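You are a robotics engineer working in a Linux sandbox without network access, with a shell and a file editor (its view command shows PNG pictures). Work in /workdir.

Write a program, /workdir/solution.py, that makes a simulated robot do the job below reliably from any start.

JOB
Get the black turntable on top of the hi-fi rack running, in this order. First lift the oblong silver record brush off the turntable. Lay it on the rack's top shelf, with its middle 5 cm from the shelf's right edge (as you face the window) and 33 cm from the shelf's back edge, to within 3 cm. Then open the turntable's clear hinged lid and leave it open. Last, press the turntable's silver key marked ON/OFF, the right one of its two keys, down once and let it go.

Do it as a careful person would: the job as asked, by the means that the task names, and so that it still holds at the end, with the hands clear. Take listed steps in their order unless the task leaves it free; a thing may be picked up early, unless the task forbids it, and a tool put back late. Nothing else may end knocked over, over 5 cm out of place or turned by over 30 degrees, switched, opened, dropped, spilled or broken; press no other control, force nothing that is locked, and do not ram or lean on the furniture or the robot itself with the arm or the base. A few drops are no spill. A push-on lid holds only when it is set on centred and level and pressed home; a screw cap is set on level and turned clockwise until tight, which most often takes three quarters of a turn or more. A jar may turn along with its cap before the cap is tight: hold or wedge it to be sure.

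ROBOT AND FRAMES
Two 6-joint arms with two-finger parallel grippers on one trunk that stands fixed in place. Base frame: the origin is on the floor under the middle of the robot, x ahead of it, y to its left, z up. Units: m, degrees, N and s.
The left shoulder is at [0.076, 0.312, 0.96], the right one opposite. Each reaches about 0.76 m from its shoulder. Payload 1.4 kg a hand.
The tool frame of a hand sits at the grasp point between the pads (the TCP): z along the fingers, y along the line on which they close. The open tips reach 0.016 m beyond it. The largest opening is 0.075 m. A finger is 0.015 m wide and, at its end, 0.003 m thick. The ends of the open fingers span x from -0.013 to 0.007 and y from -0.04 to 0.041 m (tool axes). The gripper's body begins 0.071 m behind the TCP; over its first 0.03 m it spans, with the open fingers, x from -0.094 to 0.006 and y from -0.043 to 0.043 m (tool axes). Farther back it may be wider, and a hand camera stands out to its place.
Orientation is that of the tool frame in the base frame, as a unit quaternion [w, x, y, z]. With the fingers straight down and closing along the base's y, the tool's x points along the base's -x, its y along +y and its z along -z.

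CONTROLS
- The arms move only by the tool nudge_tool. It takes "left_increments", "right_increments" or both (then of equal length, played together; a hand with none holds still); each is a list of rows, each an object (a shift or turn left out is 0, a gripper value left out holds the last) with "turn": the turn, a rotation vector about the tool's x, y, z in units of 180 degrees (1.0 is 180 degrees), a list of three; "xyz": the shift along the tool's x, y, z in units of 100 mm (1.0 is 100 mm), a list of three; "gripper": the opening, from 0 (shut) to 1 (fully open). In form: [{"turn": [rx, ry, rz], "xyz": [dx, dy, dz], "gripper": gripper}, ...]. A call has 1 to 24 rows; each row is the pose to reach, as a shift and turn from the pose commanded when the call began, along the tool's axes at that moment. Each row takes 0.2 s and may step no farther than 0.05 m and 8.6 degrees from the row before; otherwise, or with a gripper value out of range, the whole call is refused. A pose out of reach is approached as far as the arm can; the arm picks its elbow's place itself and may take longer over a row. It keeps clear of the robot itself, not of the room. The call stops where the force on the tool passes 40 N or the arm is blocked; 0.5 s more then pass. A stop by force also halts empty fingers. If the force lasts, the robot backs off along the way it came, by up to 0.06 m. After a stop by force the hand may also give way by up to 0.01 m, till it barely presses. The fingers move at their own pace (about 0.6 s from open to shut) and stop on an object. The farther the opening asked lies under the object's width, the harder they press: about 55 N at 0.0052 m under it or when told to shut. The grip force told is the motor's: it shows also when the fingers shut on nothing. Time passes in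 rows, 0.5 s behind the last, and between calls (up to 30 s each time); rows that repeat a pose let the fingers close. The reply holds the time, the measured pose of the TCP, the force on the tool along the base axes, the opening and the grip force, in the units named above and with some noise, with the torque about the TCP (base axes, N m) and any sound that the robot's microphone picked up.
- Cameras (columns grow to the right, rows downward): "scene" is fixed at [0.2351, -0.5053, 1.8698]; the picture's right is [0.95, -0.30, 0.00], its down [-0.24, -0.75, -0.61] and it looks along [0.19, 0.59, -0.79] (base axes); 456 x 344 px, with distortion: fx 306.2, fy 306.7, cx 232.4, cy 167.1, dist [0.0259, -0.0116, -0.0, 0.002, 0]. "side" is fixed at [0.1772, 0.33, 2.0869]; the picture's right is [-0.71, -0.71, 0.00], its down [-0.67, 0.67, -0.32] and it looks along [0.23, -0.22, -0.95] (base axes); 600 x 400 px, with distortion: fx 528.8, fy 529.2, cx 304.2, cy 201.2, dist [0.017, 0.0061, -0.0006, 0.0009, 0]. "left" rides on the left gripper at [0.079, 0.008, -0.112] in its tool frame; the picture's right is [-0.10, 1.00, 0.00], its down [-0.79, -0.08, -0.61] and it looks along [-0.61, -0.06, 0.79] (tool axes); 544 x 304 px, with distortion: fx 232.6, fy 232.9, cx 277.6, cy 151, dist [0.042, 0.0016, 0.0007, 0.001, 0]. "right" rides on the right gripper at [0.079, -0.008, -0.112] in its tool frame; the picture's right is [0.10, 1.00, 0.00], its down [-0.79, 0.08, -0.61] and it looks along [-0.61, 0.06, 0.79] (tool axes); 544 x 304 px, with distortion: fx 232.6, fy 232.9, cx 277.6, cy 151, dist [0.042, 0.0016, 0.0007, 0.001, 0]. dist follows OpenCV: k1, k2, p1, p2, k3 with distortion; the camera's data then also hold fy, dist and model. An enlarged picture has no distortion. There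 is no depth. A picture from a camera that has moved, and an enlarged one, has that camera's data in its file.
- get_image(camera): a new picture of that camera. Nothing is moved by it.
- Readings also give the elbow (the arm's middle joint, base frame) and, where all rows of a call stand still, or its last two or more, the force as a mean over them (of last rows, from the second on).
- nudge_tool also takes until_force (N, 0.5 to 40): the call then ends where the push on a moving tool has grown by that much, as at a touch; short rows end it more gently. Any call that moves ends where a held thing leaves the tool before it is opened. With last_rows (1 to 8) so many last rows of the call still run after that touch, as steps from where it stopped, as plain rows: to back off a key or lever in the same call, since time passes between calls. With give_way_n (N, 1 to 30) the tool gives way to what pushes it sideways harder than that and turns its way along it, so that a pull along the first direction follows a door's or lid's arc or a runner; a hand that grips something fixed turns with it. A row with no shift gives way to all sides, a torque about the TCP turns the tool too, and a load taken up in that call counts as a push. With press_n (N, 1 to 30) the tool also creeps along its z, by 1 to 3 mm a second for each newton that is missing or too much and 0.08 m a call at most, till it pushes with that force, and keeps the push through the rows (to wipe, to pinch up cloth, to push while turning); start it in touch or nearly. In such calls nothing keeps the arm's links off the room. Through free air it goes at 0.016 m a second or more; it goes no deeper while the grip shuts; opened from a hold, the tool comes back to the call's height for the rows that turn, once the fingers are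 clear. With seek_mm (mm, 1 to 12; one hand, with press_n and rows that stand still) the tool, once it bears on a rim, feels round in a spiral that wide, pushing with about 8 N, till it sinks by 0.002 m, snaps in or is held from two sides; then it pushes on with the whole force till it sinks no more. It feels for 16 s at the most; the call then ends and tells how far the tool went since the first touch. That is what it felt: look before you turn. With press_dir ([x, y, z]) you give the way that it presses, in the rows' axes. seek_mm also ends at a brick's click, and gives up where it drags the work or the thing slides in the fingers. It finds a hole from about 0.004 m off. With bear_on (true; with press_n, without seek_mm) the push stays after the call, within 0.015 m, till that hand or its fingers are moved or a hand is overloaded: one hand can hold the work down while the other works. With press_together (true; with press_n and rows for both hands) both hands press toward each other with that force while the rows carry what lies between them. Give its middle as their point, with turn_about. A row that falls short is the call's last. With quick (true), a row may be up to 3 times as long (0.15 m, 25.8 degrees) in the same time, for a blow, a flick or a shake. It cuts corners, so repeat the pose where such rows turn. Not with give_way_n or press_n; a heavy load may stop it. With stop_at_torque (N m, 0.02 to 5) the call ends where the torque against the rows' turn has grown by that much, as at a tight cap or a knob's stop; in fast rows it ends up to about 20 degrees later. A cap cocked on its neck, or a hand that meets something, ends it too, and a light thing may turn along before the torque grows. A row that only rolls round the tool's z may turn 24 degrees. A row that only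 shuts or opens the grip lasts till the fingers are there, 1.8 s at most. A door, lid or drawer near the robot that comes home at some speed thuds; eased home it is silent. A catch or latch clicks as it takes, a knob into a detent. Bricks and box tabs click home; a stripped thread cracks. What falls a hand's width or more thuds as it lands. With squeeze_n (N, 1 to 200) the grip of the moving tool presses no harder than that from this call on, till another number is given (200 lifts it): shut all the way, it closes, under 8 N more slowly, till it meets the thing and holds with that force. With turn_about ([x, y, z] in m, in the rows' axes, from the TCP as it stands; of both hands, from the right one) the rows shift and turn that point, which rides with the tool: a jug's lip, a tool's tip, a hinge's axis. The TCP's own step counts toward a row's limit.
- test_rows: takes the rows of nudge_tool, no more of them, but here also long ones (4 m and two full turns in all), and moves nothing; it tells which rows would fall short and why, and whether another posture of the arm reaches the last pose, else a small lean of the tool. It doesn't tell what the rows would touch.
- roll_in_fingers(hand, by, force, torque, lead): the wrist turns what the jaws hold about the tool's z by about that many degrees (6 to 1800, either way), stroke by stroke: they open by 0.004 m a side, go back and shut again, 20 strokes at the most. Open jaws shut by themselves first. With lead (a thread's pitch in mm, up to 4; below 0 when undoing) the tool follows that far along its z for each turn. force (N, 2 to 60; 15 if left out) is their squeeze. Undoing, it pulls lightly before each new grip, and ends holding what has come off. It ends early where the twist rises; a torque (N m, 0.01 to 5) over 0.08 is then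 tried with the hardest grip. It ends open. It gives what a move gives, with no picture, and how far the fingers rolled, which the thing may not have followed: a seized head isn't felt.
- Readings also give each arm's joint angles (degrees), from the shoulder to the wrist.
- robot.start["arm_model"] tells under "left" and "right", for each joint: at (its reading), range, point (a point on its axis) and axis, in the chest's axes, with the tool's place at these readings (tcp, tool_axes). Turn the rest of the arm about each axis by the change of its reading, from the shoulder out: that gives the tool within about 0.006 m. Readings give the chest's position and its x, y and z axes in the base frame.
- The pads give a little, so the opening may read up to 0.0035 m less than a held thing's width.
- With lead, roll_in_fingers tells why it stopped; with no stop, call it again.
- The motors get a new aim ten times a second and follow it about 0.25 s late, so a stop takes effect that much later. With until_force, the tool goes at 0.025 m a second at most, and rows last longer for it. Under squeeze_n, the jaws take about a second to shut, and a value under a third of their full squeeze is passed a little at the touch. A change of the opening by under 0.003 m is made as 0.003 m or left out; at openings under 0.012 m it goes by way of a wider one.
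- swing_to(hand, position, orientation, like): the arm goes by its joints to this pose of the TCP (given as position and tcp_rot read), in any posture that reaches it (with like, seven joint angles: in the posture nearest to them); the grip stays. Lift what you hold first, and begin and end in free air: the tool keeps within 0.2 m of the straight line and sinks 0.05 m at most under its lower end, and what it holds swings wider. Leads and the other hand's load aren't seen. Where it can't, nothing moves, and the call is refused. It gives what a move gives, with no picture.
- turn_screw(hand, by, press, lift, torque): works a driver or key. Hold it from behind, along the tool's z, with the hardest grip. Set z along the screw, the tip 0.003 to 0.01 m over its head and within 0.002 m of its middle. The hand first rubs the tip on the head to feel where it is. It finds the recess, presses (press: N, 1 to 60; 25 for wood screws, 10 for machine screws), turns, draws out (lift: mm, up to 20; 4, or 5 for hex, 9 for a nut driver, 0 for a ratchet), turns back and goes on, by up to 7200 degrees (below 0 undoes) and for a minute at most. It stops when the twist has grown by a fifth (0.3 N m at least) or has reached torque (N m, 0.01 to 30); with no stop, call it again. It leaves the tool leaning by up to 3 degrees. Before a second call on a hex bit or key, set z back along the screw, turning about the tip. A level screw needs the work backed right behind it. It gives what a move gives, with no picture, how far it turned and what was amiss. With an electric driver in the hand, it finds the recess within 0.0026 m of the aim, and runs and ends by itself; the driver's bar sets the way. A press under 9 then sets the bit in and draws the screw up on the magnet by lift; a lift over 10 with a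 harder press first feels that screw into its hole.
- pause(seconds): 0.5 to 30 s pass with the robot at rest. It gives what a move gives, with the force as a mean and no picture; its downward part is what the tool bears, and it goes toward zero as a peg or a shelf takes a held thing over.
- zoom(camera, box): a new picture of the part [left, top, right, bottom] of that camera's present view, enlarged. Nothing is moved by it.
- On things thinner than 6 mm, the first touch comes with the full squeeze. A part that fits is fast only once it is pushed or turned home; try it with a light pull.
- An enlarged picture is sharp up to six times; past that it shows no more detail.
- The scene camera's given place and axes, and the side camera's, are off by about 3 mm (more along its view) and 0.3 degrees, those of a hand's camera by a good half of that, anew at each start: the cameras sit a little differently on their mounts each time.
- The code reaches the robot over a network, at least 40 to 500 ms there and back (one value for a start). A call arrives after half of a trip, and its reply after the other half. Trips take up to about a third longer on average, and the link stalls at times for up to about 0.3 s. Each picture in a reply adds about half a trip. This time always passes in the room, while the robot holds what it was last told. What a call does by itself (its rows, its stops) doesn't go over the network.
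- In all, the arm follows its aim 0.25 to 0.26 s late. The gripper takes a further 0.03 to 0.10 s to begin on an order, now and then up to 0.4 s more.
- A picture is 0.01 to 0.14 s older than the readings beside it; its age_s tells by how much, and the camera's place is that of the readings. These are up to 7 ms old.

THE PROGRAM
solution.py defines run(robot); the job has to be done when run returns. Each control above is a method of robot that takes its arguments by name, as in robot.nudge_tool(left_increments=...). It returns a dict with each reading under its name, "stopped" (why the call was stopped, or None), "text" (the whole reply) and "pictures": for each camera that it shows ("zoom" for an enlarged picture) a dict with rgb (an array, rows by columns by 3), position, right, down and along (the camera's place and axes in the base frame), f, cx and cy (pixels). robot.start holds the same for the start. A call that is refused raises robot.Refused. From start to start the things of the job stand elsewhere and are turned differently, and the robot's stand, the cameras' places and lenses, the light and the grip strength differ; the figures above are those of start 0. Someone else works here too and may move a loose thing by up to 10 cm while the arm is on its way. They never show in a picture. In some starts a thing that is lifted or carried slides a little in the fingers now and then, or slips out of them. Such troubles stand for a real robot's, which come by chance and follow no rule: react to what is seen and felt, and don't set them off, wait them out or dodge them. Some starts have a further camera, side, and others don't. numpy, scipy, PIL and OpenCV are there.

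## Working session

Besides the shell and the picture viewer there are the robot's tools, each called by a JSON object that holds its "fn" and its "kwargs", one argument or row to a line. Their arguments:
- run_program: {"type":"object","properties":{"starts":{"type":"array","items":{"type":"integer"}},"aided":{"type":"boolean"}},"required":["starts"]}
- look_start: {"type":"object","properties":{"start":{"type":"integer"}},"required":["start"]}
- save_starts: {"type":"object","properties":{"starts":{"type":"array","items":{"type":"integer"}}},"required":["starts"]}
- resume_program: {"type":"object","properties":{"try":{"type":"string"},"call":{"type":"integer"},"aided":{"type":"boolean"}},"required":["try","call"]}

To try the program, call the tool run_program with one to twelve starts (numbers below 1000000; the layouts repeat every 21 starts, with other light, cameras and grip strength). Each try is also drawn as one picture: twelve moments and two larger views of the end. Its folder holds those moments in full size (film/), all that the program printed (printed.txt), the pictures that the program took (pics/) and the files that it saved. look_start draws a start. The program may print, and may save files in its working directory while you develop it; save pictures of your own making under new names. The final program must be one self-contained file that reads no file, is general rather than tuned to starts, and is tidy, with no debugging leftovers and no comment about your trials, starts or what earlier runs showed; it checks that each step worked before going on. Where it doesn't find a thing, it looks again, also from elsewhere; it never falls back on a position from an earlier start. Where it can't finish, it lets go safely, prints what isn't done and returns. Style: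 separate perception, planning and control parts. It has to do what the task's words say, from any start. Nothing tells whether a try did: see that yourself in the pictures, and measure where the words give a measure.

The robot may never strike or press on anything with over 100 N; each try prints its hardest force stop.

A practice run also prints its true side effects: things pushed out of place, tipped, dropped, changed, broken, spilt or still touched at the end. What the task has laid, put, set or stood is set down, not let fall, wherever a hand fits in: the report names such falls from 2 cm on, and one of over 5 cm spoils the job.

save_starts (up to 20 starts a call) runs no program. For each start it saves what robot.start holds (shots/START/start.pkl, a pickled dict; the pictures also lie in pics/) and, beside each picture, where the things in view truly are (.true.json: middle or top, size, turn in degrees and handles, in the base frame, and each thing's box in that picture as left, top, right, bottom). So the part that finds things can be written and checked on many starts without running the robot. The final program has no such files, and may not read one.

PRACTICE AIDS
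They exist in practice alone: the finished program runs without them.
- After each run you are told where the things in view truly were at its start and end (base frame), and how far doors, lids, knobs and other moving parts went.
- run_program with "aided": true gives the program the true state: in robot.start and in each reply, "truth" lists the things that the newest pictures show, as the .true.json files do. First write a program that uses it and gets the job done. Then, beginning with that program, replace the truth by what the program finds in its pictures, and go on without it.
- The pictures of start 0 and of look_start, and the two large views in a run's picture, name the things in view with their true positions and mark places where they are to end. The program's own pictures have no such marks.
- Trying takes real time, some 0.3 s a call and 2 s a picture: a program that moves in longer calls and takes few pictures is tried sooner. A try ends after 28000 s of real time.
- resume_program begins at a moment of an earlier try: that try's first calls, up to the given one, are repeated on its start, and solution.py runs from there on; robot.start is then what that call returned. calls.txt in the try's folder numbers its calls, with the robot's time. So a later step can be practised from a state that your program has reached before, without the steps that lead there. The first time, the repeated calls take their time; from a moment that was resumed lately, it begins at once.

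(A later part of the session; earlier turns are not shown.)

```bash
cd /workdir; cat src/2_perception.py
```

```text
# --------------------------------------------------------------------------------------------------
# Perception
# --------------------------------------------------------------------------------------------------

LIGHT, BLUE, YELLOW, WARM = range(4)  # the channels of a view


class View:
    """A picture and its camera, placed in a frame. Pixels that show the robot count as unknown."""

    def __init__(self, picture, frame, robot_balls=((), ())):
        self.picture, self.frame = picture, frame
        self.axes = np.array([picture[name] for name in ("right", "down", "along")]) @ frame[:3, :3]
        self.eye = moved(np.linalg.inv(frame), [picture["position"]])[0]
        self.height, self.width = picture["rgb"].shape[:2]
        smooth = cv2.GaussianBlur(picture["rgb"].astype(np.float32), (0, 0), 0.8)
        red, green, blue = np.log(smooth + 8).transpose(2, 0, 1)
        self.channels = np.array([(red + green + blue) / 3, blue, green - blue, red - blue])
        hidden = np.zeros((self.height, self.width), np.uint8)
        for centre, radius in zip(*robot_balls):
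            depth = self.depth(centre)
            if depth > 0.05 and np.abs(self.pixels(centre)).max() < 1e4:
                cv2.circle(hidden, tuple(int(round(c)) for c in self.pixels(centre)),
                           int(picture["f"] * (radius + 0.008) / depth), 1, -1)
        self.channels[:, hidden > 0] = np.nan

    def depth(self, points):
        return (points - self.eye) @ self.axes[2]

    def pixels(self, points):
        local = (points - self.eye) @ self.axes.T
        x, y = (local[..., i] / np.maximum(local[..., 2], 1e-3) for i in (0, 1))
        if self.picture.get("dist") is not None:
            k1, k2, p1, p2, k3 = self.picture["dist"]
            r2 = np.minimum(x * x + y * y, 2.5)
            gain = 1 + r2 * (k1 + r2 * (k2 + r2 * k3))
            x, y = (x * gain + 2 * p1 * x * y + p2 * (r2 + 2 * x * x),
                    y * gain + p1 * (r2 + 2 * y * y) + 2 * p2 * x * y)
        focal = self.picture["f"]
        return stack(self.picture["cx"] + focal * x, self.picture["cy"] + self.picture.get("fy", focal) * y)

    def sample(self, channel, points):
        """The channel's values where the points show; NaN where they don't."""
        pixels = self.pixels(points)
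        return map_coordinates(self.channels[channel], [pixels[..., 1], pixels[..., 0]], order=1, cval=np.nan)

    def step(self, channel, poses, outline, gap):
        """By how much the channel is greater just inside an outline than just outside."""
        points, outward = outline
        return (self.sample(channel, moved(poses, points - gap * outward))
                - self.sample(channel, moved(poses, points + gap * outward)))

    def ridge(self, poses, outline, gap):
        """By how much a thin line is lighter than its two sides."""
        points, outward = outline
        inner, middle, outer = (self.sample(LIGHT, moved(poses, points + k * gap * outward)) for k in (-1, 0, 1))
        return middle - (inner + outer) / 2

    def zoom_box(self, points):
        """The box round the points, in the picture's proportions and inside it."""
        pixels = self.pixels(np.asarray(points))
        size = np.array([self.width, self.height])
        low, high = np.clip(pixels.min(0), 0, size), np.clip(pixels.max(0), 0, size)
        extent = size * np.clip(((high - low) / size).max(), 1 / 6, 1)
        corner = np.clip((low + high - extent) / 2, 0, size - extent)
        return [int(value) for value in np.r_[corner, corner + extent]]


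def vote(differences, scale, weights=None):
    """The mean of differences that are each limited to -1..1; unknown ones abstain."""
    return np.average(np.nan_to_num(differences / (np.abs(differences) + scale)), -1, weights)


def circle(centre, radius, count):
    outward = turn(2, np.arange(count) * 360 / count)[:, :, 0]
    return centre + radius * outward, outward


def rectangle(xs, ys, z, spacing):
    """Points along a level rectangle's sides, and the outward direction at each."""
    def along(low, high):
        count = max(3, int((high - low) / spacing))
        return low + (high - low) * (np.arange(count) + 0.5) / count

    sides = [(stack(x, along(*ys), z), [sign, 0, 0]) for x, sign in zip(xs, (-1, 1))]
    sides += [(stack(along(*xs), y, z), [0, sign, 0]) for y, sign in zip(ys, (-1, 1))]
    return (np.vstack([points for points, _ in sides]),
            np.vstack([np.tile(outward, (len(points), 1)) for points, outward in sides]).astype(float))


def climb(score, start, steps, rounds=4):
    """Pattern search for the parameters with the best score; the steps are halved each round."""
    best, steps = np.array(start, float), np.array(steps, float)
    moves = grid(*[(0, -1, 1)] * len(best))
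    for _ in range(rounds):
        for _ in range(8):
            scores = score(best + moves * steps)
            if scores.argmax() == 0:
                break
            best = best + moves[scores.argmax()] * steps
        steps = steps / 2
    return best, scores.max()


def leaders(score, candidates, count, spacing):
    """The best candidates whose first two parameters lie well apart."""
    scores = np.concatenate([score(candidates[i:i + 4000]) for i in range(0, len(candidates), 4000)])
    chosen = []
    while len(chosen) < count and np.isfinite(scores).any():
        chosen.append(candidates[scores.argmax()])
        scores[np.linalg.norm(candidates[:, :2] - chosen[-1][:2], axis=1) < spacing] = -np.inf
    return chosen


def deck_score(view, params, gap):
    """How well the label, the key plate, the brass weight and the lid's edges fit at (x, y, yaw)."""
    poses = flat_pose(params[:, 0], params[:, 1], 0, params[:, 2])
    label = view.step(YELLOW, poses, circle([0, 0, RECORD_TOP], LABEL_RADIUS, 32), gap)
    plate = view.step(LIGHT, poses, rectangle(PLATE_X, PLATE_Y, PLATE_TOP, 0.01), gap)
    weight = view.step(YELLOW, poses, circle(WEIGHT, 0.024, 12), 0.013)
    lid = view.ridge(poses, rectangle(LID_X, LID_Y, LID_TOP, 0.015), 1.5 * gap)
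    return vote(label, 0.3) + vote(plate, 0.25) + 0.5 * vote(weight, 0.3) + vote(lid, 0.08)


def label_score(view, places, gap):
    """How well the record's yellow label fits at (x, y). It goes by colour, which glare spoils least."""
    poses, rim = flat_pose(places[:, 0], places[:, 1], 0, 0), circle([0, 0, RECORD_TOP], LABEL_RADIUS, 16)
    return sum(vote(view.step(channel, poses, rim, gap), 0.15) for channel in (YELLOW, WARM))


def find_deck(view):
    """Search a view in the base frame for the turntable: its (x, y, yaw) and the score."""
    everywhere = grid(np.arange(0.1, 1.1, 0.01), np.arange(-0.9, 0.9, 0.01))
    turns = grid(*[np.linspace(-0.02, 0.02, 5)] * 2, np.arange(-120, 120, 2))
    rough = []
    for place in leaders(lambda places: label_score(view, places, 0.018), everywhere, 4, 0.06):
        rough += leaders(lambda params: deck_score(view, params, 0.006), turns + np.r_[place, 0], 1, 0)
    return max((refine_deck(view, params) for params in rough), key=lambda result: result[1])


def refine_deck(view, rough):
    def score(params):
        return deck_score(view, params, 0.003)

    nearby = grid(*[np.linspace(-0.021, 0.021, 15)] * 2, (-2, -1, 0, 1, 2)) + rough
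    found = [climb(score, params, (0.002, 0.002, 0.5), 3) for params in leaders(score, nearby, 3, 0.008)]
    return max(found, key=lambda result: result[1])


def behind_turntable(view, points):
    """Whether the turntable hides these points of the shelf."""
    x, y, _ = np.moveaxis(points + (view.eye - points) * (PLINTH_TOP - SHELF_TOP) / (view.eye[2] - SHELF_TOP), -1, 0)
    return (x > PLINTH_X[0]) & (x < PLINTH_X[1] + 0.005) & (y > PLINTH_Y[0] - 0.005) & (y < PLINTH_Y[1] + 0.005)


def shelf_outline():
    """The shelf's two sides, its back and its four rounded corners."""
    radius = 0.045
    points, outward = rectangle(SHELF_X, SHELF_Y, SHELF_TOP, 0.015)
    low, high = np.array([SHELF_X, SHELF_Y]).T + [[radius], [-radius]]
    straight = ((points[:, :2] > low) & (points[:, :2] < high)).any(1) & (outward[:, 0] >= 0)
    rays = circle(np.zeros(3), 1, 44)[1]
    centres = np.c_[np.where(rays[:, :2] > 0, high, low), np.full(len(rays), SHELF_TOP)]
    return np.vstack([points[straight], centres + radius * rays]), np.vstack([outward[straight], rays])


def find_shelf(views):
    """The x of the shelf's back edge, the y of its right edge and the score: it is grey, the room warm."""
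    points, outward = outline = shelf_outline()

    def score(shifts):
        poses, total = flat_pose(shifts[:, 0], shifts[:, 1], 0, 0), 0
        for view in views:
            against_lower_shelves = (outward * (view.eye - points)).sum(-1) > 0.1
            weight = np.where(against_lower_shelves, 0.3, 1) * ~behind_turntable(view, points)
            total = total + (vote(-view.step(WARM, poses, outline, 0.004), 0.15, weight)
                             + vote(np.abs(view.step(LIGHT, poses, outline, 0.004)), 0.3, weight))
        return total / len(views) - 2 * np.linalg.norm(shifts, axis=1)

    shifts = grid(np.arange(-0.04, 0.041, 0.004), np.arange(-0.04, 0.041, 0.004))
    shift, quality = climb(score, shifts[score(shifts).argmax()], (0.002, 0.002), 2)
    return SHELF_X[1] + shift[0], SHELF_Y[0] + shift[1], quality


def brush_score(view, params, support, gap):
    """How well the outline of the brush's silver body fits at (x, y, yaw), and the share of it in view."""
    poses = flat_pose(params[:, 0], params[:, 1], support, params[:, 2])
    half = np.array([-0.5, 0.5])
    points, outward = rectangle(half * BRUSH_LENGTH, half * BRUSH_WIDTH, BRUSH_HEIGHT, 0.008)
    rim, outward = moved(poses, points), outward @ np.swapaxes(poses[:, :3, :3], 1, 2)
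    facing = (outward * (view.eye - rim)).sum(-1) > 0
    foot = rim - facing[..., None] * [0, 0, BRUSH_HEIGHT - BRISTLES]
    top, beside, flank, beyond = (view.sample(BLUE, line + k * gap * outward) for line in (rim, foot) for k in (-1, 1))
    back = view.sample(BLUE, moved(poses, stack(np.linspace(-0.42, 0.42, 8) * BRUSH_LENGTH, 0, BRUSH_HEIGHT)))
    lit = np.sort(np.nan_to_num(back, nan=9.0), -1)[:, 1:2] + 0.2
    top, flank = np.minimum(top, lit), np.minimum(flank, lit)
    fit = (vote(top - beside, 0.2) + vote(flank - beyond, 0.2) + vote(top - beyond, 0.6)) / 3
    return fit, np.isfinite(top - beyond).mean(-1)


def mimics_plate(view, params, support):
    """Whether a brush at (x, y, yaw) would cover the key plate in this view, lying the same way."""
    plate = np.array([np.mean(PLATE_X), np.mean(PLATE_Y), PLATE_TOP])
    behind = plate + (view.eye - plate) * (support + BRUSH_HEIGHT - PLATE_TOP) / (view.eye[2] - PLATE_TOP)
    return (np.linalg.norm(params[:, :2] - behind[:2], axis=1) < 0.03) & (np.abs(wrapped(params[:, 2] - 90, 180)) < 25)


def find_brush(views, xs, ys, support):
    """The best place for the brush in an area of the lid or the shelf, and its score."""
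    def score(params, gap):
        total, seen = 0, 0
        for view in views:
            fit, share = brush_score(view, params, support, gap)
            total, seen = total + fit * np.where(mimics_plate(view, params, support), 0.3, 1), seen + share
        return total / np.maximum(seen, 0.8)

    candidates = grid(np.arange(*xs, 0.008), np.arange(*ys, 0.008), np.arange(-90, 90, 10))
    found = [climb(lambda params: score(params, 0.003), rough, (0.004, 0.004, 4))
             for rough in leaders(lambda params: score(params, 0.006), candidates, 4, 0.02)]
    (x, y, yaw), quality = max(found, key=lambda result: result[1])
    return Place(x, y, support, wrapped(yaw, 180)), quality


def find_brush_end(view, place):
    """How far off a place a hand's camera sees the brush's near end, and the score: it mirrors the warm room."""
    half = np.array([-0.5, 0.5])
    face = rectangle(half * BRUSH_END[0], half * BRUSH_END[1], 0, 0.003)
    top_edges = grid([-BRUSH_END[0] / 2], half * BRUSH_END[1], np.arange(0.008, 0.06, 0.005))
    top = top_edges, np.sign(top_edges) * [0, 1, 0]
    middle = moved(flat_pose(*place), [[-BRUSH_LENGTH / 2, 0, BRUSH_HEIGHT - BRUSH_END[0] / 2]])[0]

    def score(params, gap):
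        poses = pose(turn(2, place.yaw) @ turn(0, params[:, 3]) @ turn(1, 90), middle + params[:, :3])
        warmer, lighter = (view.step(channel, poses, face, gap) for channel in (WARM, LIGHT))
        fit = (vote(warmer, 0.2) + vote(np.abs(lighter), 0.2)) / np.maximum(np.isfinite(warmer).mean(-1), 0.75)
        fit = fit + 0.3 * vote(view.step(BLUE, poses, top, gap + 0.0015), 0.2)
        return fit - ((params / [0.1, 0.15, 0.1, 60]) ** 2).sum(-1)

    candidates = grid(np.linspace(-0.024, 0.024, 7), np.linspace(-0.03, 0.03, 21), np.linspace(-0.024, 0.024, 17), [0])
    found = [climb(lambda params: score(params, 0.0015), rough, (0.004, 0.002, 0.002, 4), 3)
             for rough in leaders(lambda params: score(params, 0.003), candidates, 3, 0.008)]
    params, quality = max(found, key=lambda result: result[1])
    return params[:3], quality


def brush_slid(before, after, place):
    """Whether the held brush has left its spot in the hand's camera between two views."""
    as_if_unmoved = View({**before.picture, "rgb": after.picture["rgb"]}, before.frame)
    (first, clear), (second, still_clear) = (find_brush_end(view, place) for view in (before, as_if_unmoved))
    return clear > 1.1 and (still_clear < 1.0 or abs(second[2] - first[2]) > 0.009)


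def lid_edges():
    """Points on the edges of the shut lid, and the direction of the edge at each."""
    points, outward = rectangle(LID_X, LID_Y, LID_TOP, 0.008)
    free = points[:, 0] < LID_X[1] - 0.06
    points, along = points[free], np.cross([0, 0, 1], outward[free])
    return np.vstack([points, points - [0, 0, LID_TOP - LID_RIM]]), np.vstack([along, along])


def find_lid(views, shut_views, felt):
    """The lid's angle, from the edges that have appeared since it was shut. The felt angle settles doubts."""
    angles = np.arange(8, LID_STOP + 4, 0.5)
    points, along = lid_edges()
    poses = lid_pose(angles)
    edge, along = moved(poses, points), along @ np.swapaxes(poses[:, :3, :3], 1, 2)
    scores, seen = 0, 0
    for view, shut in zip(views, shut_views):
        across = np.cross(along, edge - view.eye)
        across *= 0.003 / np.linalg.norm(across, axis=-1, keepdims=True)
        lines = [edge + k * across for k in (-1, 0, 1)]
        before, on, after = (view.sample(LIGHT, line) - shut.sample(LIGHT, line) for line in lines)
        change = np.nan_to_num([after - before, 2 * on - after - before]).clip(-0.15, 0.15)
        steady = np.abs(uniform_filter1d(change, 7, axis=-1)).sum(0)
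        scores, seen = scores + steady.sum(-1), seen + np.isfinite(before + on + after).sum(-1)
    scores = scores / np.maximum(seen, 0.25 * len(points))
    scores = scores + 0.04 * np.exp(-((angles - felt) / 7) ** 2)
    return angles[scores.argmax()] if scores.max() > 0.135 else 0.0


def find_start_key(view):
    """Where a hand's camera sees the ON/OFF key, and the score of the plate with its two keys."""
    half = np.array([-0.5, 0.5])
    plate = rectangle(PLATE_X, PLATE_Y, PLATE_TOP, 0.005)
    keys = [rectangle(x + half * KEY_SIZE[0], y + half * KEY_SIZE[1], z, 0.004) for x, y, z in (START_KEY, SPEED_KEY)]
    keys = tuple(np.vstack(part) for part in zip(*keys))

    def score(params, gap):
        rotation = turn(2, params[:, 3]) @ turn(1, params[:, 4]) @ turn(0, params[:, 5])
        poses = pose(rotation, START_KEY + params[:, :3] - rotation @ START_KEY)
        doubt = ((params[:, 2:] / [0.05, 60, 40, 40]) ** 2).sum(-1)
        return (vote(view.step(LIGHT, poses, plate, gap), 0.25)
                + vote(np.abs(view.step(LIGHT, poses, keys, 0.7 * gap)), 0.15) - doubt)

    shifts = np.linspace(-0.039, 0.039, 27)
    candidates = grid(shifts, shifts, (-0.008, 0, 0.008), (-8, -4, 0, 4, 8), [0], [0])
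    found = []
    for rough in leaders(lambda params: score(params, 0.003), candidates, 3, 0.006):
        closer, _ = climb(lambda params: score(params, 0.002), rough, (0.002, 0.002, 0.002, 2, 3, 3), 2)
        found.append(climb(lambda params: score(params, 0.001), closer, (0.001, 0.001, 0.001, 1, 2, 2), 2))
    params, quality = max(found, key=lambda result: result[1])
    return START_KEY + params[:3], quality


def label_turned(first, second):
    """Whether the print on the record's label has turned between two views; None if it can't be seen."""
    points = np.vstack([circle([0, 0, RECORD_TOP], radius, 180)[0] for radius in np.arange(0.012, 0.038, 0.002)])
    before, after = first.sample(LIGHT, points), second.sample(LIGHT, points)
    shown = np.isfinite(before + after)
    if shown.mean() < 0.5 or min(before[shown].std(), after[shown].std()) < 0.04:
        return None
    return np.corrcoef(before[shown], after[shown])[0, 1] < 0.7
```

```bash
cd /workdir; cat src/4_control.py
```

```text
# --------------------------------------------------------------------------------------------------
# Control
# --------------------------------------------------------------------------------------------------

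ON_LID = (LID_X, LID_Y, LID_TOP)  # the two areas in which the brush may lie
ON_SHELF = (SHELF_X, (SHELF_Y[0], PLINTH_Y[0]), SHELF_TOP)
LID_SWEEP = ((LID_X[0], 0.25), LID_Y, (PLINTH_TOP, 1.30))  # the room through which the lid swings


class Blocked(Unfinished):
    """A move ended before its goal."""


class Arm:
    """Moves one arm. Its joints are springs: the force on the tool follows from how far they lag their aim."""

    def __init__(self, robot, side):
        self.robot, self.side, self.reading = robot, side, robot.start
        self.kinematics = Kinematics(robot.start, side)
        self.aim = self.joints
        self.grip = None  # how the fingers have been shut on the brush

    @property
    def joints(self):
        return np.array(self.reading[self.side + "_joint angles"], float)[JOINTS]

    @property
    def opening(self):
        return self.reading[self.side + "_opening"]

    @property
    def holds_brush(self):
        return self.grip is not None and BRUSH_WIDTH - 0.008 < self.opening < BRUSH_HEIGHT + 0.008

    def place_of(self, tool_point=np.zeros(3), joints=None):
        return moved(self.kinematics.forward(self.joints if joints is None else joints), [tool_point])[0]

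    def lag(self):
        return self.place_of() - self.place_of(joints=self.aim)

    def force(self, tool_point):
        """The force with which a point of the tool pushes."""
        weights = np.array([1, 1, 1, 4, 6, 6.0])
        torques = STIFFNESS * np.radians(self.aim - self.joints)
        jacobian = self.kinematics.jacobian(self.joints, tool_point)
        return np.linalg.lstsq(jacobian.T * weights[:, None], torques * weights, rcond=None)[0]

    def follow(self, route, step=0.03, opening=None, **options):
        """Pass through the route's joint angles, in rows no longer than the step."""
        way = [self.aim]
        for goal in self.kinematics.limited(route):
            poses = self.kinematics.forward(np.linspace(way[-1], goal, 9))
            shifts, turns = relative(poses[:-1], poses[1:])
            rows = 8 * max(np.linalg.norm(shifts, axis=1).max() / step, np.linalg.norm(turns, axis=1).max() / 6)
            way.extend(np.linspace(way[-1], goal, int(rows) + 2)[1:])
        gripper = {} if opening is None else {"gripper": opening / WIDEST}
        for first in range(1, len(way), 24):
            part = np.array(way[first:first + 24])
            shifts, turns = relative(self.kinematics.forward(self.aim), self.kinematics.forward(part))
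            rows = [{"xyz": (shift * 10).tolist(), "turn": (angle / 180).tolist(), **gripper}
                    for shift, angle in zip(shifts, turns)]
            self.reading = self.robot.nudge_tool(**{self.side + "_increments": rows}, **options)
            self.aim = part[-1]
            reason = self.reading["stopped"] or next((key for key in self.reading if "out of reach" in key), None)
            if reason:
                self.aim = self.joints
                raise Blocked(f"the {self.side} arm stopped: {reason}")

    def move(self, route, **options):
        """Follow a route through free air and check that the hand has arrived."""
        self.follow(route, **options)
        if np.linalg.norm(self.lag()) > 0.025:
            self.relax()
            raise Blocked(f"the {self.side} hand was held up on its way")

    def push(self, joints, tool_point, force, step):
        """Go to the joint angles while pushing with a force: aim so much farther as the springs give."""
        torques = self.kinematics.jacobian(joints, tool_point).T @ force
        self.follow([joints + np.degrees(torques / STIFFNESS)], step)

    def relax(self):
        self.follow([self.joints], 0.01)

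    def take(self, grip):
        self.grip = grip
        self.follow([self.aim] * 2, opening=0, squeeze_n=30)

    def release(self, opening):
        self.follow([self.aim] * 2, opening=opening)
        self.grip = None


def relative(origins, poses):
    """The shifts and rotation vectors (degrees) that lead from poses to others, in the first ones' axes."""
    steps = np.linalg.inv(origins) @ poses
    return steps[:, :3, 3], Rotation.from_matrix(steps[:, :3, :3]).as_rotvec(degrees=True)


class Eyes:
    """Takes pictures and hands them on as views in the deck frame."""

    def __init__(self, robot, arms):
        self.robot, self.arms = robot, arms
        self.overviews = {name: picture for name, picture in robot.start["pictures"].items() if name not in SIDES}
        self.frames = {name: np.eye(4) for name in self.overviews}  # the deck frame as each camera sees it
        self.frame = np.eye(4)

    def robot_balls(self):
        balls = [arm.kinematics.balls(arm.joints, arm.opening) for arm in self.arms.values()]
        return np.vstack([centres for centres, _ in balls]), np.concatenate([radii for _, radii in balls])

    def places(self):
        return [View(self.overviews[name], frame).eye for name, frame in self.frames.items()]

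    def overview(self, name):
        self.overviews[name] = self.robot.get_image(camera=name)["pictures"][name]
        return View(self.overviews[name], self.frames[name], self.robot_balls())

    def close_up(self, name, xs, ys, zs):
        """A fixed camera's enlarged view of a part of the room."""
        frame = self.frames[name]
        box = View(self.overviews[name], frame).zoom_box(grid(xs, ys, zs))
        return View(self.robot.zoom(camera=name, box=box)["pictures"]["zoom"], frame, self.robot_balls())

    def close_ups(self, xs, ys, zs):
        return [self.close_up(name, xs, ys, zs) for name in self.frames]

    def from_hand(self, side):
        return View(self.robot.get_image(camera=side)["pictures"][side], self.frame)


def around(middle, half):
    return middle - half, middle + half


class Job:
    def __init__(self, robot):
        self.robot = robot
        self.arms = {side: Arm(robot, side) for side in SIDES}
        self.eyes = Eyes(robot, self.arms)
        self.goal = self.brush = None
        self.lid_angle = 0.0
        self.resting = set()
        self.misses = []  # transfers in which the hand did not find the brush

    @property
    def models(self):
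        return {side: arm.kinematics for side, arm in self.arms.items()}

    # ---- getting about

    def obstacles(self):
        return furniture() + [solid_lid(self.lid_angle)] + ([brush_box(self.brush)] if self.brush else [])

    def travel(self, arm, joints, opening=None):
        self.resting.discard(arm.side)
        width = max(arm.opening, opening or 0)
        arm.move(plan_route(arm.kinematics, arm.aim, joints, width, self.obstacles()), opening=opening)

    def rest(self, sides=SIDES, rank=0):
        for side in sides:
            if rank or side not in self.resting:
                arm = self.arms[side]
                self.travel(arm, plan_rest(arm.kinematics, self.eyes.places(), self.obstacles(), rank))
                self.resting.add(side)

    def employ(self, side):
        """The arm of that side, once the other is out of its way."""
        self.rest([other for other in SIDES if other != side])
        return self.arms[side]

    # ---- finding the turntable and the shelf

    def survey(self):
        for attempt in range(4):
            found = [find_deck(self.eyes.overview(name)) for name in self.eyes.frames]
            (x, y, yaw), quality = max(found, key=lambda result: result[1])
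            if quality > 0.9:
                break
            for arm in self.arms.values():
                arm.move(folded([arm.aim[0], -30 * attempt]))
        else:
            raise Unfinished("the turntable was not found")
        self.adopt(dict.fromkeys(self.eyes.frames, flat_pose(x, y, 0, yaw)))
        self.rest()
        frames = {}
        for name, frame in self.eyes.frames.items():
            view = self.eyes.close_up(name, PLINTH_X, PLINTH_Y, (PLINTH_TOP, LID_TOP))
            (x, y, yaw), quality = refine_deck(view, (0, 0, 0))
            if quality > 0.9:
                frames[name] = frame @ flat_pose(x, y, 0, yaw)
        self.adopt(frames or self.eyes.frames)
        for attempt in range(1, 4):
            back, right, quality = find_shelf(self.eyes.close_ups(SHELF_X, SHELF_Y, [SHELF_TOP]))
            if quality > 0.3:
                self.goal = Place(back - GOAL_FROM_BACK, right + GOAL_FROM_RIGHT, SHELF_TOP, 0)
                return
            self.rest(rank=attempt)
        raise Unfinished("the shelf's edges were not found")

    def adopt(self, frames):
        """Work in the mean of the deck frames that the cameras have found."""
        weights = [View(self.eyes.overviews[name], frame).axes[2, 2] ** 4 for name, frame in frames.items()]
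        mean = np.average(list(frames.values()), 0, weights)
        frame = flat_pose(mean[0, 3], mean[1, 3], 0, np.degrees(np.arctan2(mean[1, 0], mean[0, 0])))
        for arm in self.arms.values():
            arm.kinematics = arm.kinematics.seen_from(np.linalg.inv(self.eyes.frame) @ frame)
        self.eyes.frames, self.eyes.frame = frames, frame

    # ---- the brush

    def look_near(self, place, half):
        """The brush near a place, or None."""
        views = self.eyes.close_ups(around(place.x, half + 0.07), around(place.y, half + 0.07), [place.z + 0.02])
        xs, ys, support = ON_LID if place.z > PLINTH_TOP else ON_SHELF
        xs, ys = np.clip(around(place.x, half), *xs), np.clip(around(place.y, half), *ys)
        found, quality = find_brush(views, xs, ys, support)
        return found if quality > 0.42 else None

    def look_for_brush(self):
        """Search the shut lid and the shelf beside it. Places that have proved empty come last."""
        for attempt in range(4):
            self.rest(rank=attempt)
            views = self.eyes.close_ups(PLINTH_X, (SHELF_Y[0], LID_Y[1]), (SHELF_TOP, LID_TOP))
            areas = [ON_SHELF] if self.lid_angle else [ON_LID, ON_SHELF]
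            found = [self.look_near(find_brush(views, *area)[0], 0.03) for area in areas]
            if any(found):
                return min(filter(None, found), key=lambda place: len(self.misses_at(place)))
        raise Unfinished("the brush was not found")

    def misses_at(self, place):
        return [miss for miss in self.misses if miss.take.z == place.z and apart(miss.take, place) < 0.015]

    def brush_offset(self, arm):
        """How far off its supposed place the hand's camera sees the brush, or None."""
        yaw = heading(arm.kinematics.forward(arm.joints))
        facing = self.brush._replace(yaw=yaw + wrapped(self.brush.yaw - yaw, 180))
        offset, quality = find_brush_end(self.eyes.from_hand(arm.side), facing)
        return offset if quality > 1.15 else None

    def lay_brush_aside(self):
        found = self.brush
        for _ in range(12):
            self.brush = found or self.look_for_brush()
            try:
                found = self.shift_brush()
            except Blocked as trouble:
                print(trouble)
                self.let_go()
                found = None
            if found and found.z == SHELF_TOP and apart(found, self.goal) < 0.55 * GOAL_TOLERANCE:
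                self.brush = found
                return
        raise Unfinished("the brush could not be laid in its place")

    def keep_brush_in_place(self):
        self.rest()
        seen = self.look_near(self.brush, 0.03) or self.look_near(self.brush, 0.12)
        if seen and apart(seen, self.goal) > 0.8 * GOAL_TOLERANCE:
            self.brush = seen
            self.lay_brush_aside()

    def shift_brush(self):
        """Take the brush toward the goal. Gives its new place, or None if it has to be searched for."""
        target = self.goal._replace(x=self.goal.x - 0.007, y=self.goal.y - 0.005)  # the hand yields as it touches down
        failed = self.misses_at(self.brush)
        planned = plan_transfer(self.models, self.brush, target, self.lid_angle, failed)
        arm = self.employ(planned.side)
        self.travel(arm, carry_route(arm.kinematics, planned)[0], opening_at(self.brush))
        offset = self.brush_offset(arm)
        transfer = planned if offset is None else corrected(planned, offset)
        is_there = offset is not None or failed  # or the fixed cameras have seen it there twice
        if not (is_there and self.take_brush(arm, transfer)):
            self.misses.append(planned)
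            return None
        if not self.carry_brush(arm, transfer):
            return None
        stands = self.brush_offset(arm) is not None
        self.rest()
        return self.look_near(self.brush, 0.04) or (self.brush if stands else None)

    def take_brush(self, arm, transfer):
        take, grip = transfer.take, transfer.grip
        hover = carry_route(arm.kinematics, transfer)[0]
        low = arm.kinematics.inverse(hand_pose(grip_point(take, grip), take.yaw, grip.pitch))[0]
        arm.follow([hover, hover, low], 0.012)
        if arm.lag()[2] < 0.018:
            arm.take(grip)
            if arm.holds_brush:
                return True
            arm.release(opening_at(take))
        arm.move([hover], step=0.015)
        return False

    def carry_brush(self, arm, transfer):
        """Lift the brush, carry it and set it down: where it was, if it has slid. Gives False if it was lost."""
        route = carry_route(arm.kinematics, transfer)
        before = self.eyes.from_hand(arm.side)
        try:
            arm.move(route[:1], step=0.015)
            if brush_slid(before, self.eyes.from_hand(arm.side), transfer.take):
                print("the brush has slid in the fingers")
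            elif arm.holds_brush:
                arm.move(route[1:], step=0.02)
        except Blocked as trouble:
            print(trouble)
            nearest = np.abs(route - arm.joints).max(1).argmin()
            arm.move(route[nearest::-1], step=0.02)
        held = arm.holds_brush
        self.let_go()
        return held

    def let_go(self):
        for arm in self.arms.values():
            if arm.holds_brush:
                self.set_down(arm)
            arm.grip = None

    def set_down(self, arm):
        """Lower the brush till it stands, which shows in the hand no longer sinking; let go and rise."""
        hover, grip = arm.aim, arm.grip
        self.brush = place = place_below(arm.kinematics.forward(hover), grip)
        point, level = grip_point(place, grip), arm.place_of()[2]
        for height in np.arange(min(arm.place_of(joints=hover)[2], level) - point[2] - 0.004, -0.04, -0.006):
            try:
                arm.follow([reach(arm.kinematics, point + [0, 0, height], place.yaw, grip.pitch)[0]], 0.004)
            except Blocked:
                break
            before, level = level, arm.place_of()[2]
            if before - level < 0.002 and arm.lag()[2] > 0.012 + 0.4 * np.clip(level - point[2], 0, 0.03):
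                break
        arm.relax()
        arm.release(0.052)
        arm.move([hover], step=0.015)

    # ---- the lid

    def open_lid(self):
        self.rest()
        shut_views, felt = self.eyes.close_ups(*LID_SWEEP), 0.0
        for attempt in range(8):
            stroke = plan_lift(self.models, self.lid_angle) if self.lid_angle > 0.7 * RUB_ANGLE else None
            try:
                if stroke:
                    self.lift_lid(stroke)
                elif self.lid_angle < RUB_ANGLE:
                    self.rub_lid_up(attempt)
                else:
                    break
            except Blocked as trouble:
                print(trouble)
            felt = max(felt, self.lid_angle)
            self.rest()
            self.lid_angle = find_lid(self.eyes.close_ups(*LID_SWEEP), shut_views, felt)
            if self.lid_angle > LID_STOP - 6:
                break
        if self.lid_angle < 0.8 * LID_STOP:
            raise Unfinished("the lid would not open fully")

    def bear_on_lid(self, arm, stroke, angle, effort, pressure=0.0):
        """Aim at an angle of the lid, with an effort along the arc and a pressure toward the hinge."""
        now, outward = stroke_angle(arm.kinematics, stroke, arm.joints)
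        inward, onward = arc_directions(stroke, now)
        joints, _ = stroke_joints(arm.kinematics, stroke, angle, outward if pressure else 0.0)
        arm.push(joints, stroke.tool_point, effort * onward + pressure * inward, 0.015)
        return stroke_angle(arm.kinematics, stroke, arm.joints)

    def touch_lid(self, arm, stroke, pressure):
        """Feel for the lid's front, then build up the pressure. Gives the stroke's angle and the front's offset."""
        for outward in np.arange(0.011, -0.04, -0.003):
            arm.follow([stroke_joints(arm.kinematics, stroke, stroke.first, outward)[0]], 0.004)
            if outward < 0.008 and arm.force(FINGERTIP)[0] > 11:
                break
        else:
            raise Blocked("the lid's front was not felt")
        wall = np.inf
        for share in np.minimum(np.arange(0.7, 1.7, 0.15), 1):
            before, (angle, wall) = wall, self.bear_on_lid(arm, stroke, stroke.first, 0, share * pressure)
            if before - wall < 0.001 and arm.force(FINGERTIP)[0] > 0.6 * pressure:
                break
        return angle, wall

    def rub_lid_up(self, attempt):
        """Raise the lid by friction. Later attempts press harder, and every other one begins lower down."""
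        pressure = 22 + 4 * min(attempt, 2)
        stroke = plan_rub(self.models, self.lid_angle if attempt % 2 else max(self.lid_angle - 4, 0))
        arm = self.employ(stroke.side)
        self.travel(arm, stroke_joints(arm.kinematics, stroke, stroke.first, 0.025)[0], 0)
        try:
            (angle, wall), effort = self.touch_lid(arm, stroke, pressure), 0.0
            for _ in range(30):
                target = angle + 2
                angle, outward = self.bear_on_lid(arm, stroke, target, effort, pressure)
                if angle > stroke.last or outward < min(wall - 0.012, -0.015):
                    break
                effort = np.clip(effort + 0.4 * (target - angle), 0, 0.7 * pressure)
        finally:
            self.lid_angle = max(stroke_angle(arm.kinematics, stroke, arm.joints)[0], 0)
            arm.relax()
            arm.follow([stroke_joints(arm.kinematics, stroke, self.lid_angle, 0.035)[0]], 0.012)

    def lift_lid(self, stroke):
        arm = self.employ(stroke.side)
        under = stroke_joints(arm.kinematics, stroke, stroke.first - 5)[0]
        self.travel(arm, withdrawn(arm.kinematics, under, self.lid_angle), 0)
        arm.move(straight(arm.kinematics, arm.aim, under), step=0.02)
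        try:
            angle, effort = stroke.first - 4, 0.0
            for _ in range(40):
                before, target = angle, min(angle + 4, stroke.last)
                angle, _ = self.bear_on_lid(arm, stroke, target, effort)
                resistance = arm.force(stroke.tool_point) @ arc_directions(stroke, angle)[1]
                at_stop = angle < before + 0.5 and resistance > (12 if angle > LID_STOP - 8 else 25)
                if angle > stroke.last - 1.5 or at_stop:
                    break
                effort = np.clip(effort + 0.4 * (target - angle), 0, 20)
        finally:
            self.lid_angle = max(stroke_angle(arm.kinematics, stroke, arm.joints)[0], self.lid_angle)
            arm.relax()
            under = stroke_joints(arm.kinematics, stroke, min(self.lid_angle, stroke.last) - 5)[0]
            outside = withdrawn(arm.kinematics, under, self.lid_angle)
            arm.follow([under] + straight(arm.kinematics, under, outside), 0.02)

    # ---- the key

    def platter_turns(self):
        """True or False, or None where no camera shows the label well."""
        label = (around(0, 0.09), around(0, 0.09), [RECORD_TOP])
        for name in self.eyes.frames:
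            views = [self.eyes.close_up(name, *label) for _ in range(2)]
            self.robot.pause(seconds=0.5)  # uneven gaps, so that not all are whole turns of the platter
            views.append(self.eyes.close_up(name, *label))
            verdicts = [label_turned(first, second) for first, second in combinations(views, 2)]
            if None not in verdicts:
                return any(verdicts)
        return None

    def switch_on(self):
        for attempt in range(3):
            clicked = False
            try:
                clicked = self.press_key(attempt)
            except Blocked as trouble:
                print(trouble)
            self.rest()
            turning = self.platter_turns()
            if turning or (clicked and turning is None):
                return
            if turning is None:
                raise Unfinished("it cannot be seen whether the turntable runs")
        raise Unfinished("the turntable did not start")

    def press_key(self, attempt):
        """Find the key with the hand's camera and press ever harder till it clicks. Gives whether it did."""
        boxes = furniture() + lid_boxes(self.lid_angle) + [brush_box(self.brush)]
        side, yaw, pitch = plan_press(self.models, boxes)
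        arm = self.employ(side)

        def over(place, height):
            return arm.kinematics.inverse(hand_pose(place + [0, 0, height], yaw, pitch, FINGERTIP))[0]

        hover, key = over(START_KEY, 0.06), START_KEY
        self.travel(arm, hover, 0)
        for height in np.array([0.04, 0.02]) + 0.01 * attempt:
            arm.move([over(key, height)], step=0.01)
            key, quality = find_start_key(self.eyes.from_hand(side))
            if quality < 0.9 - 0.07 * attempt:
                arm.move([hover])
                raise Blocked("the hand's camera did not find the ON/OFF key")
        offset = np.zeros(3)
        for height in (0.012, 0.006):
            arm.follow([over(key - offset, height)], 0.004)
            offset += 0.7 * (arm.place_of(FINGERTIP) - key) * [1, 1, 0]
        clicked = False
        try:
            for force in np.arange(3, 31, 3):
                arm.push(over(key - offset, -0.004), FINGERTIP, [0, 0, -force], 0.003)
                if clicked:
                    break
                clicked = "click" in str(arm.reading.get("heard"))
        finally:
            arm.follow([over(key, 0.02), hover], 0.015)
        return clicked

    def give_up(self):
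        try:
            self.let_go()
            if self.goal:
                self.rest()
        except (Unfinished, self.robot.Refused) as trouble:
            print(f"The arms stay where they are: {trouble}.")


def run(robot):
    job = Job(robot)
    steps = [("find the turntable", job.survey),
             ("lay the brush on the shelf", job.lay_brush_aside),
             ("open the lid", job.open_lid),
             ("check the brush", job.keep_brush_in_place),
             ("press the ON/OFF key", job.switch_on),
             ("check the brush at the end", job.keep_brush_in_place)]
    for done, (_, step) in enumerate(steps):
        try:
            step()
        except (Unfinished, robot.Refused) as trouble:
            print(f"Stopped: {trouble}. Not done: {', '.join(name for name, _ in steps[done:])}.")
            job.give_up()
            return
    print("Done: the brush lies on the shelf, the lid is open and the turntable runs.")
```

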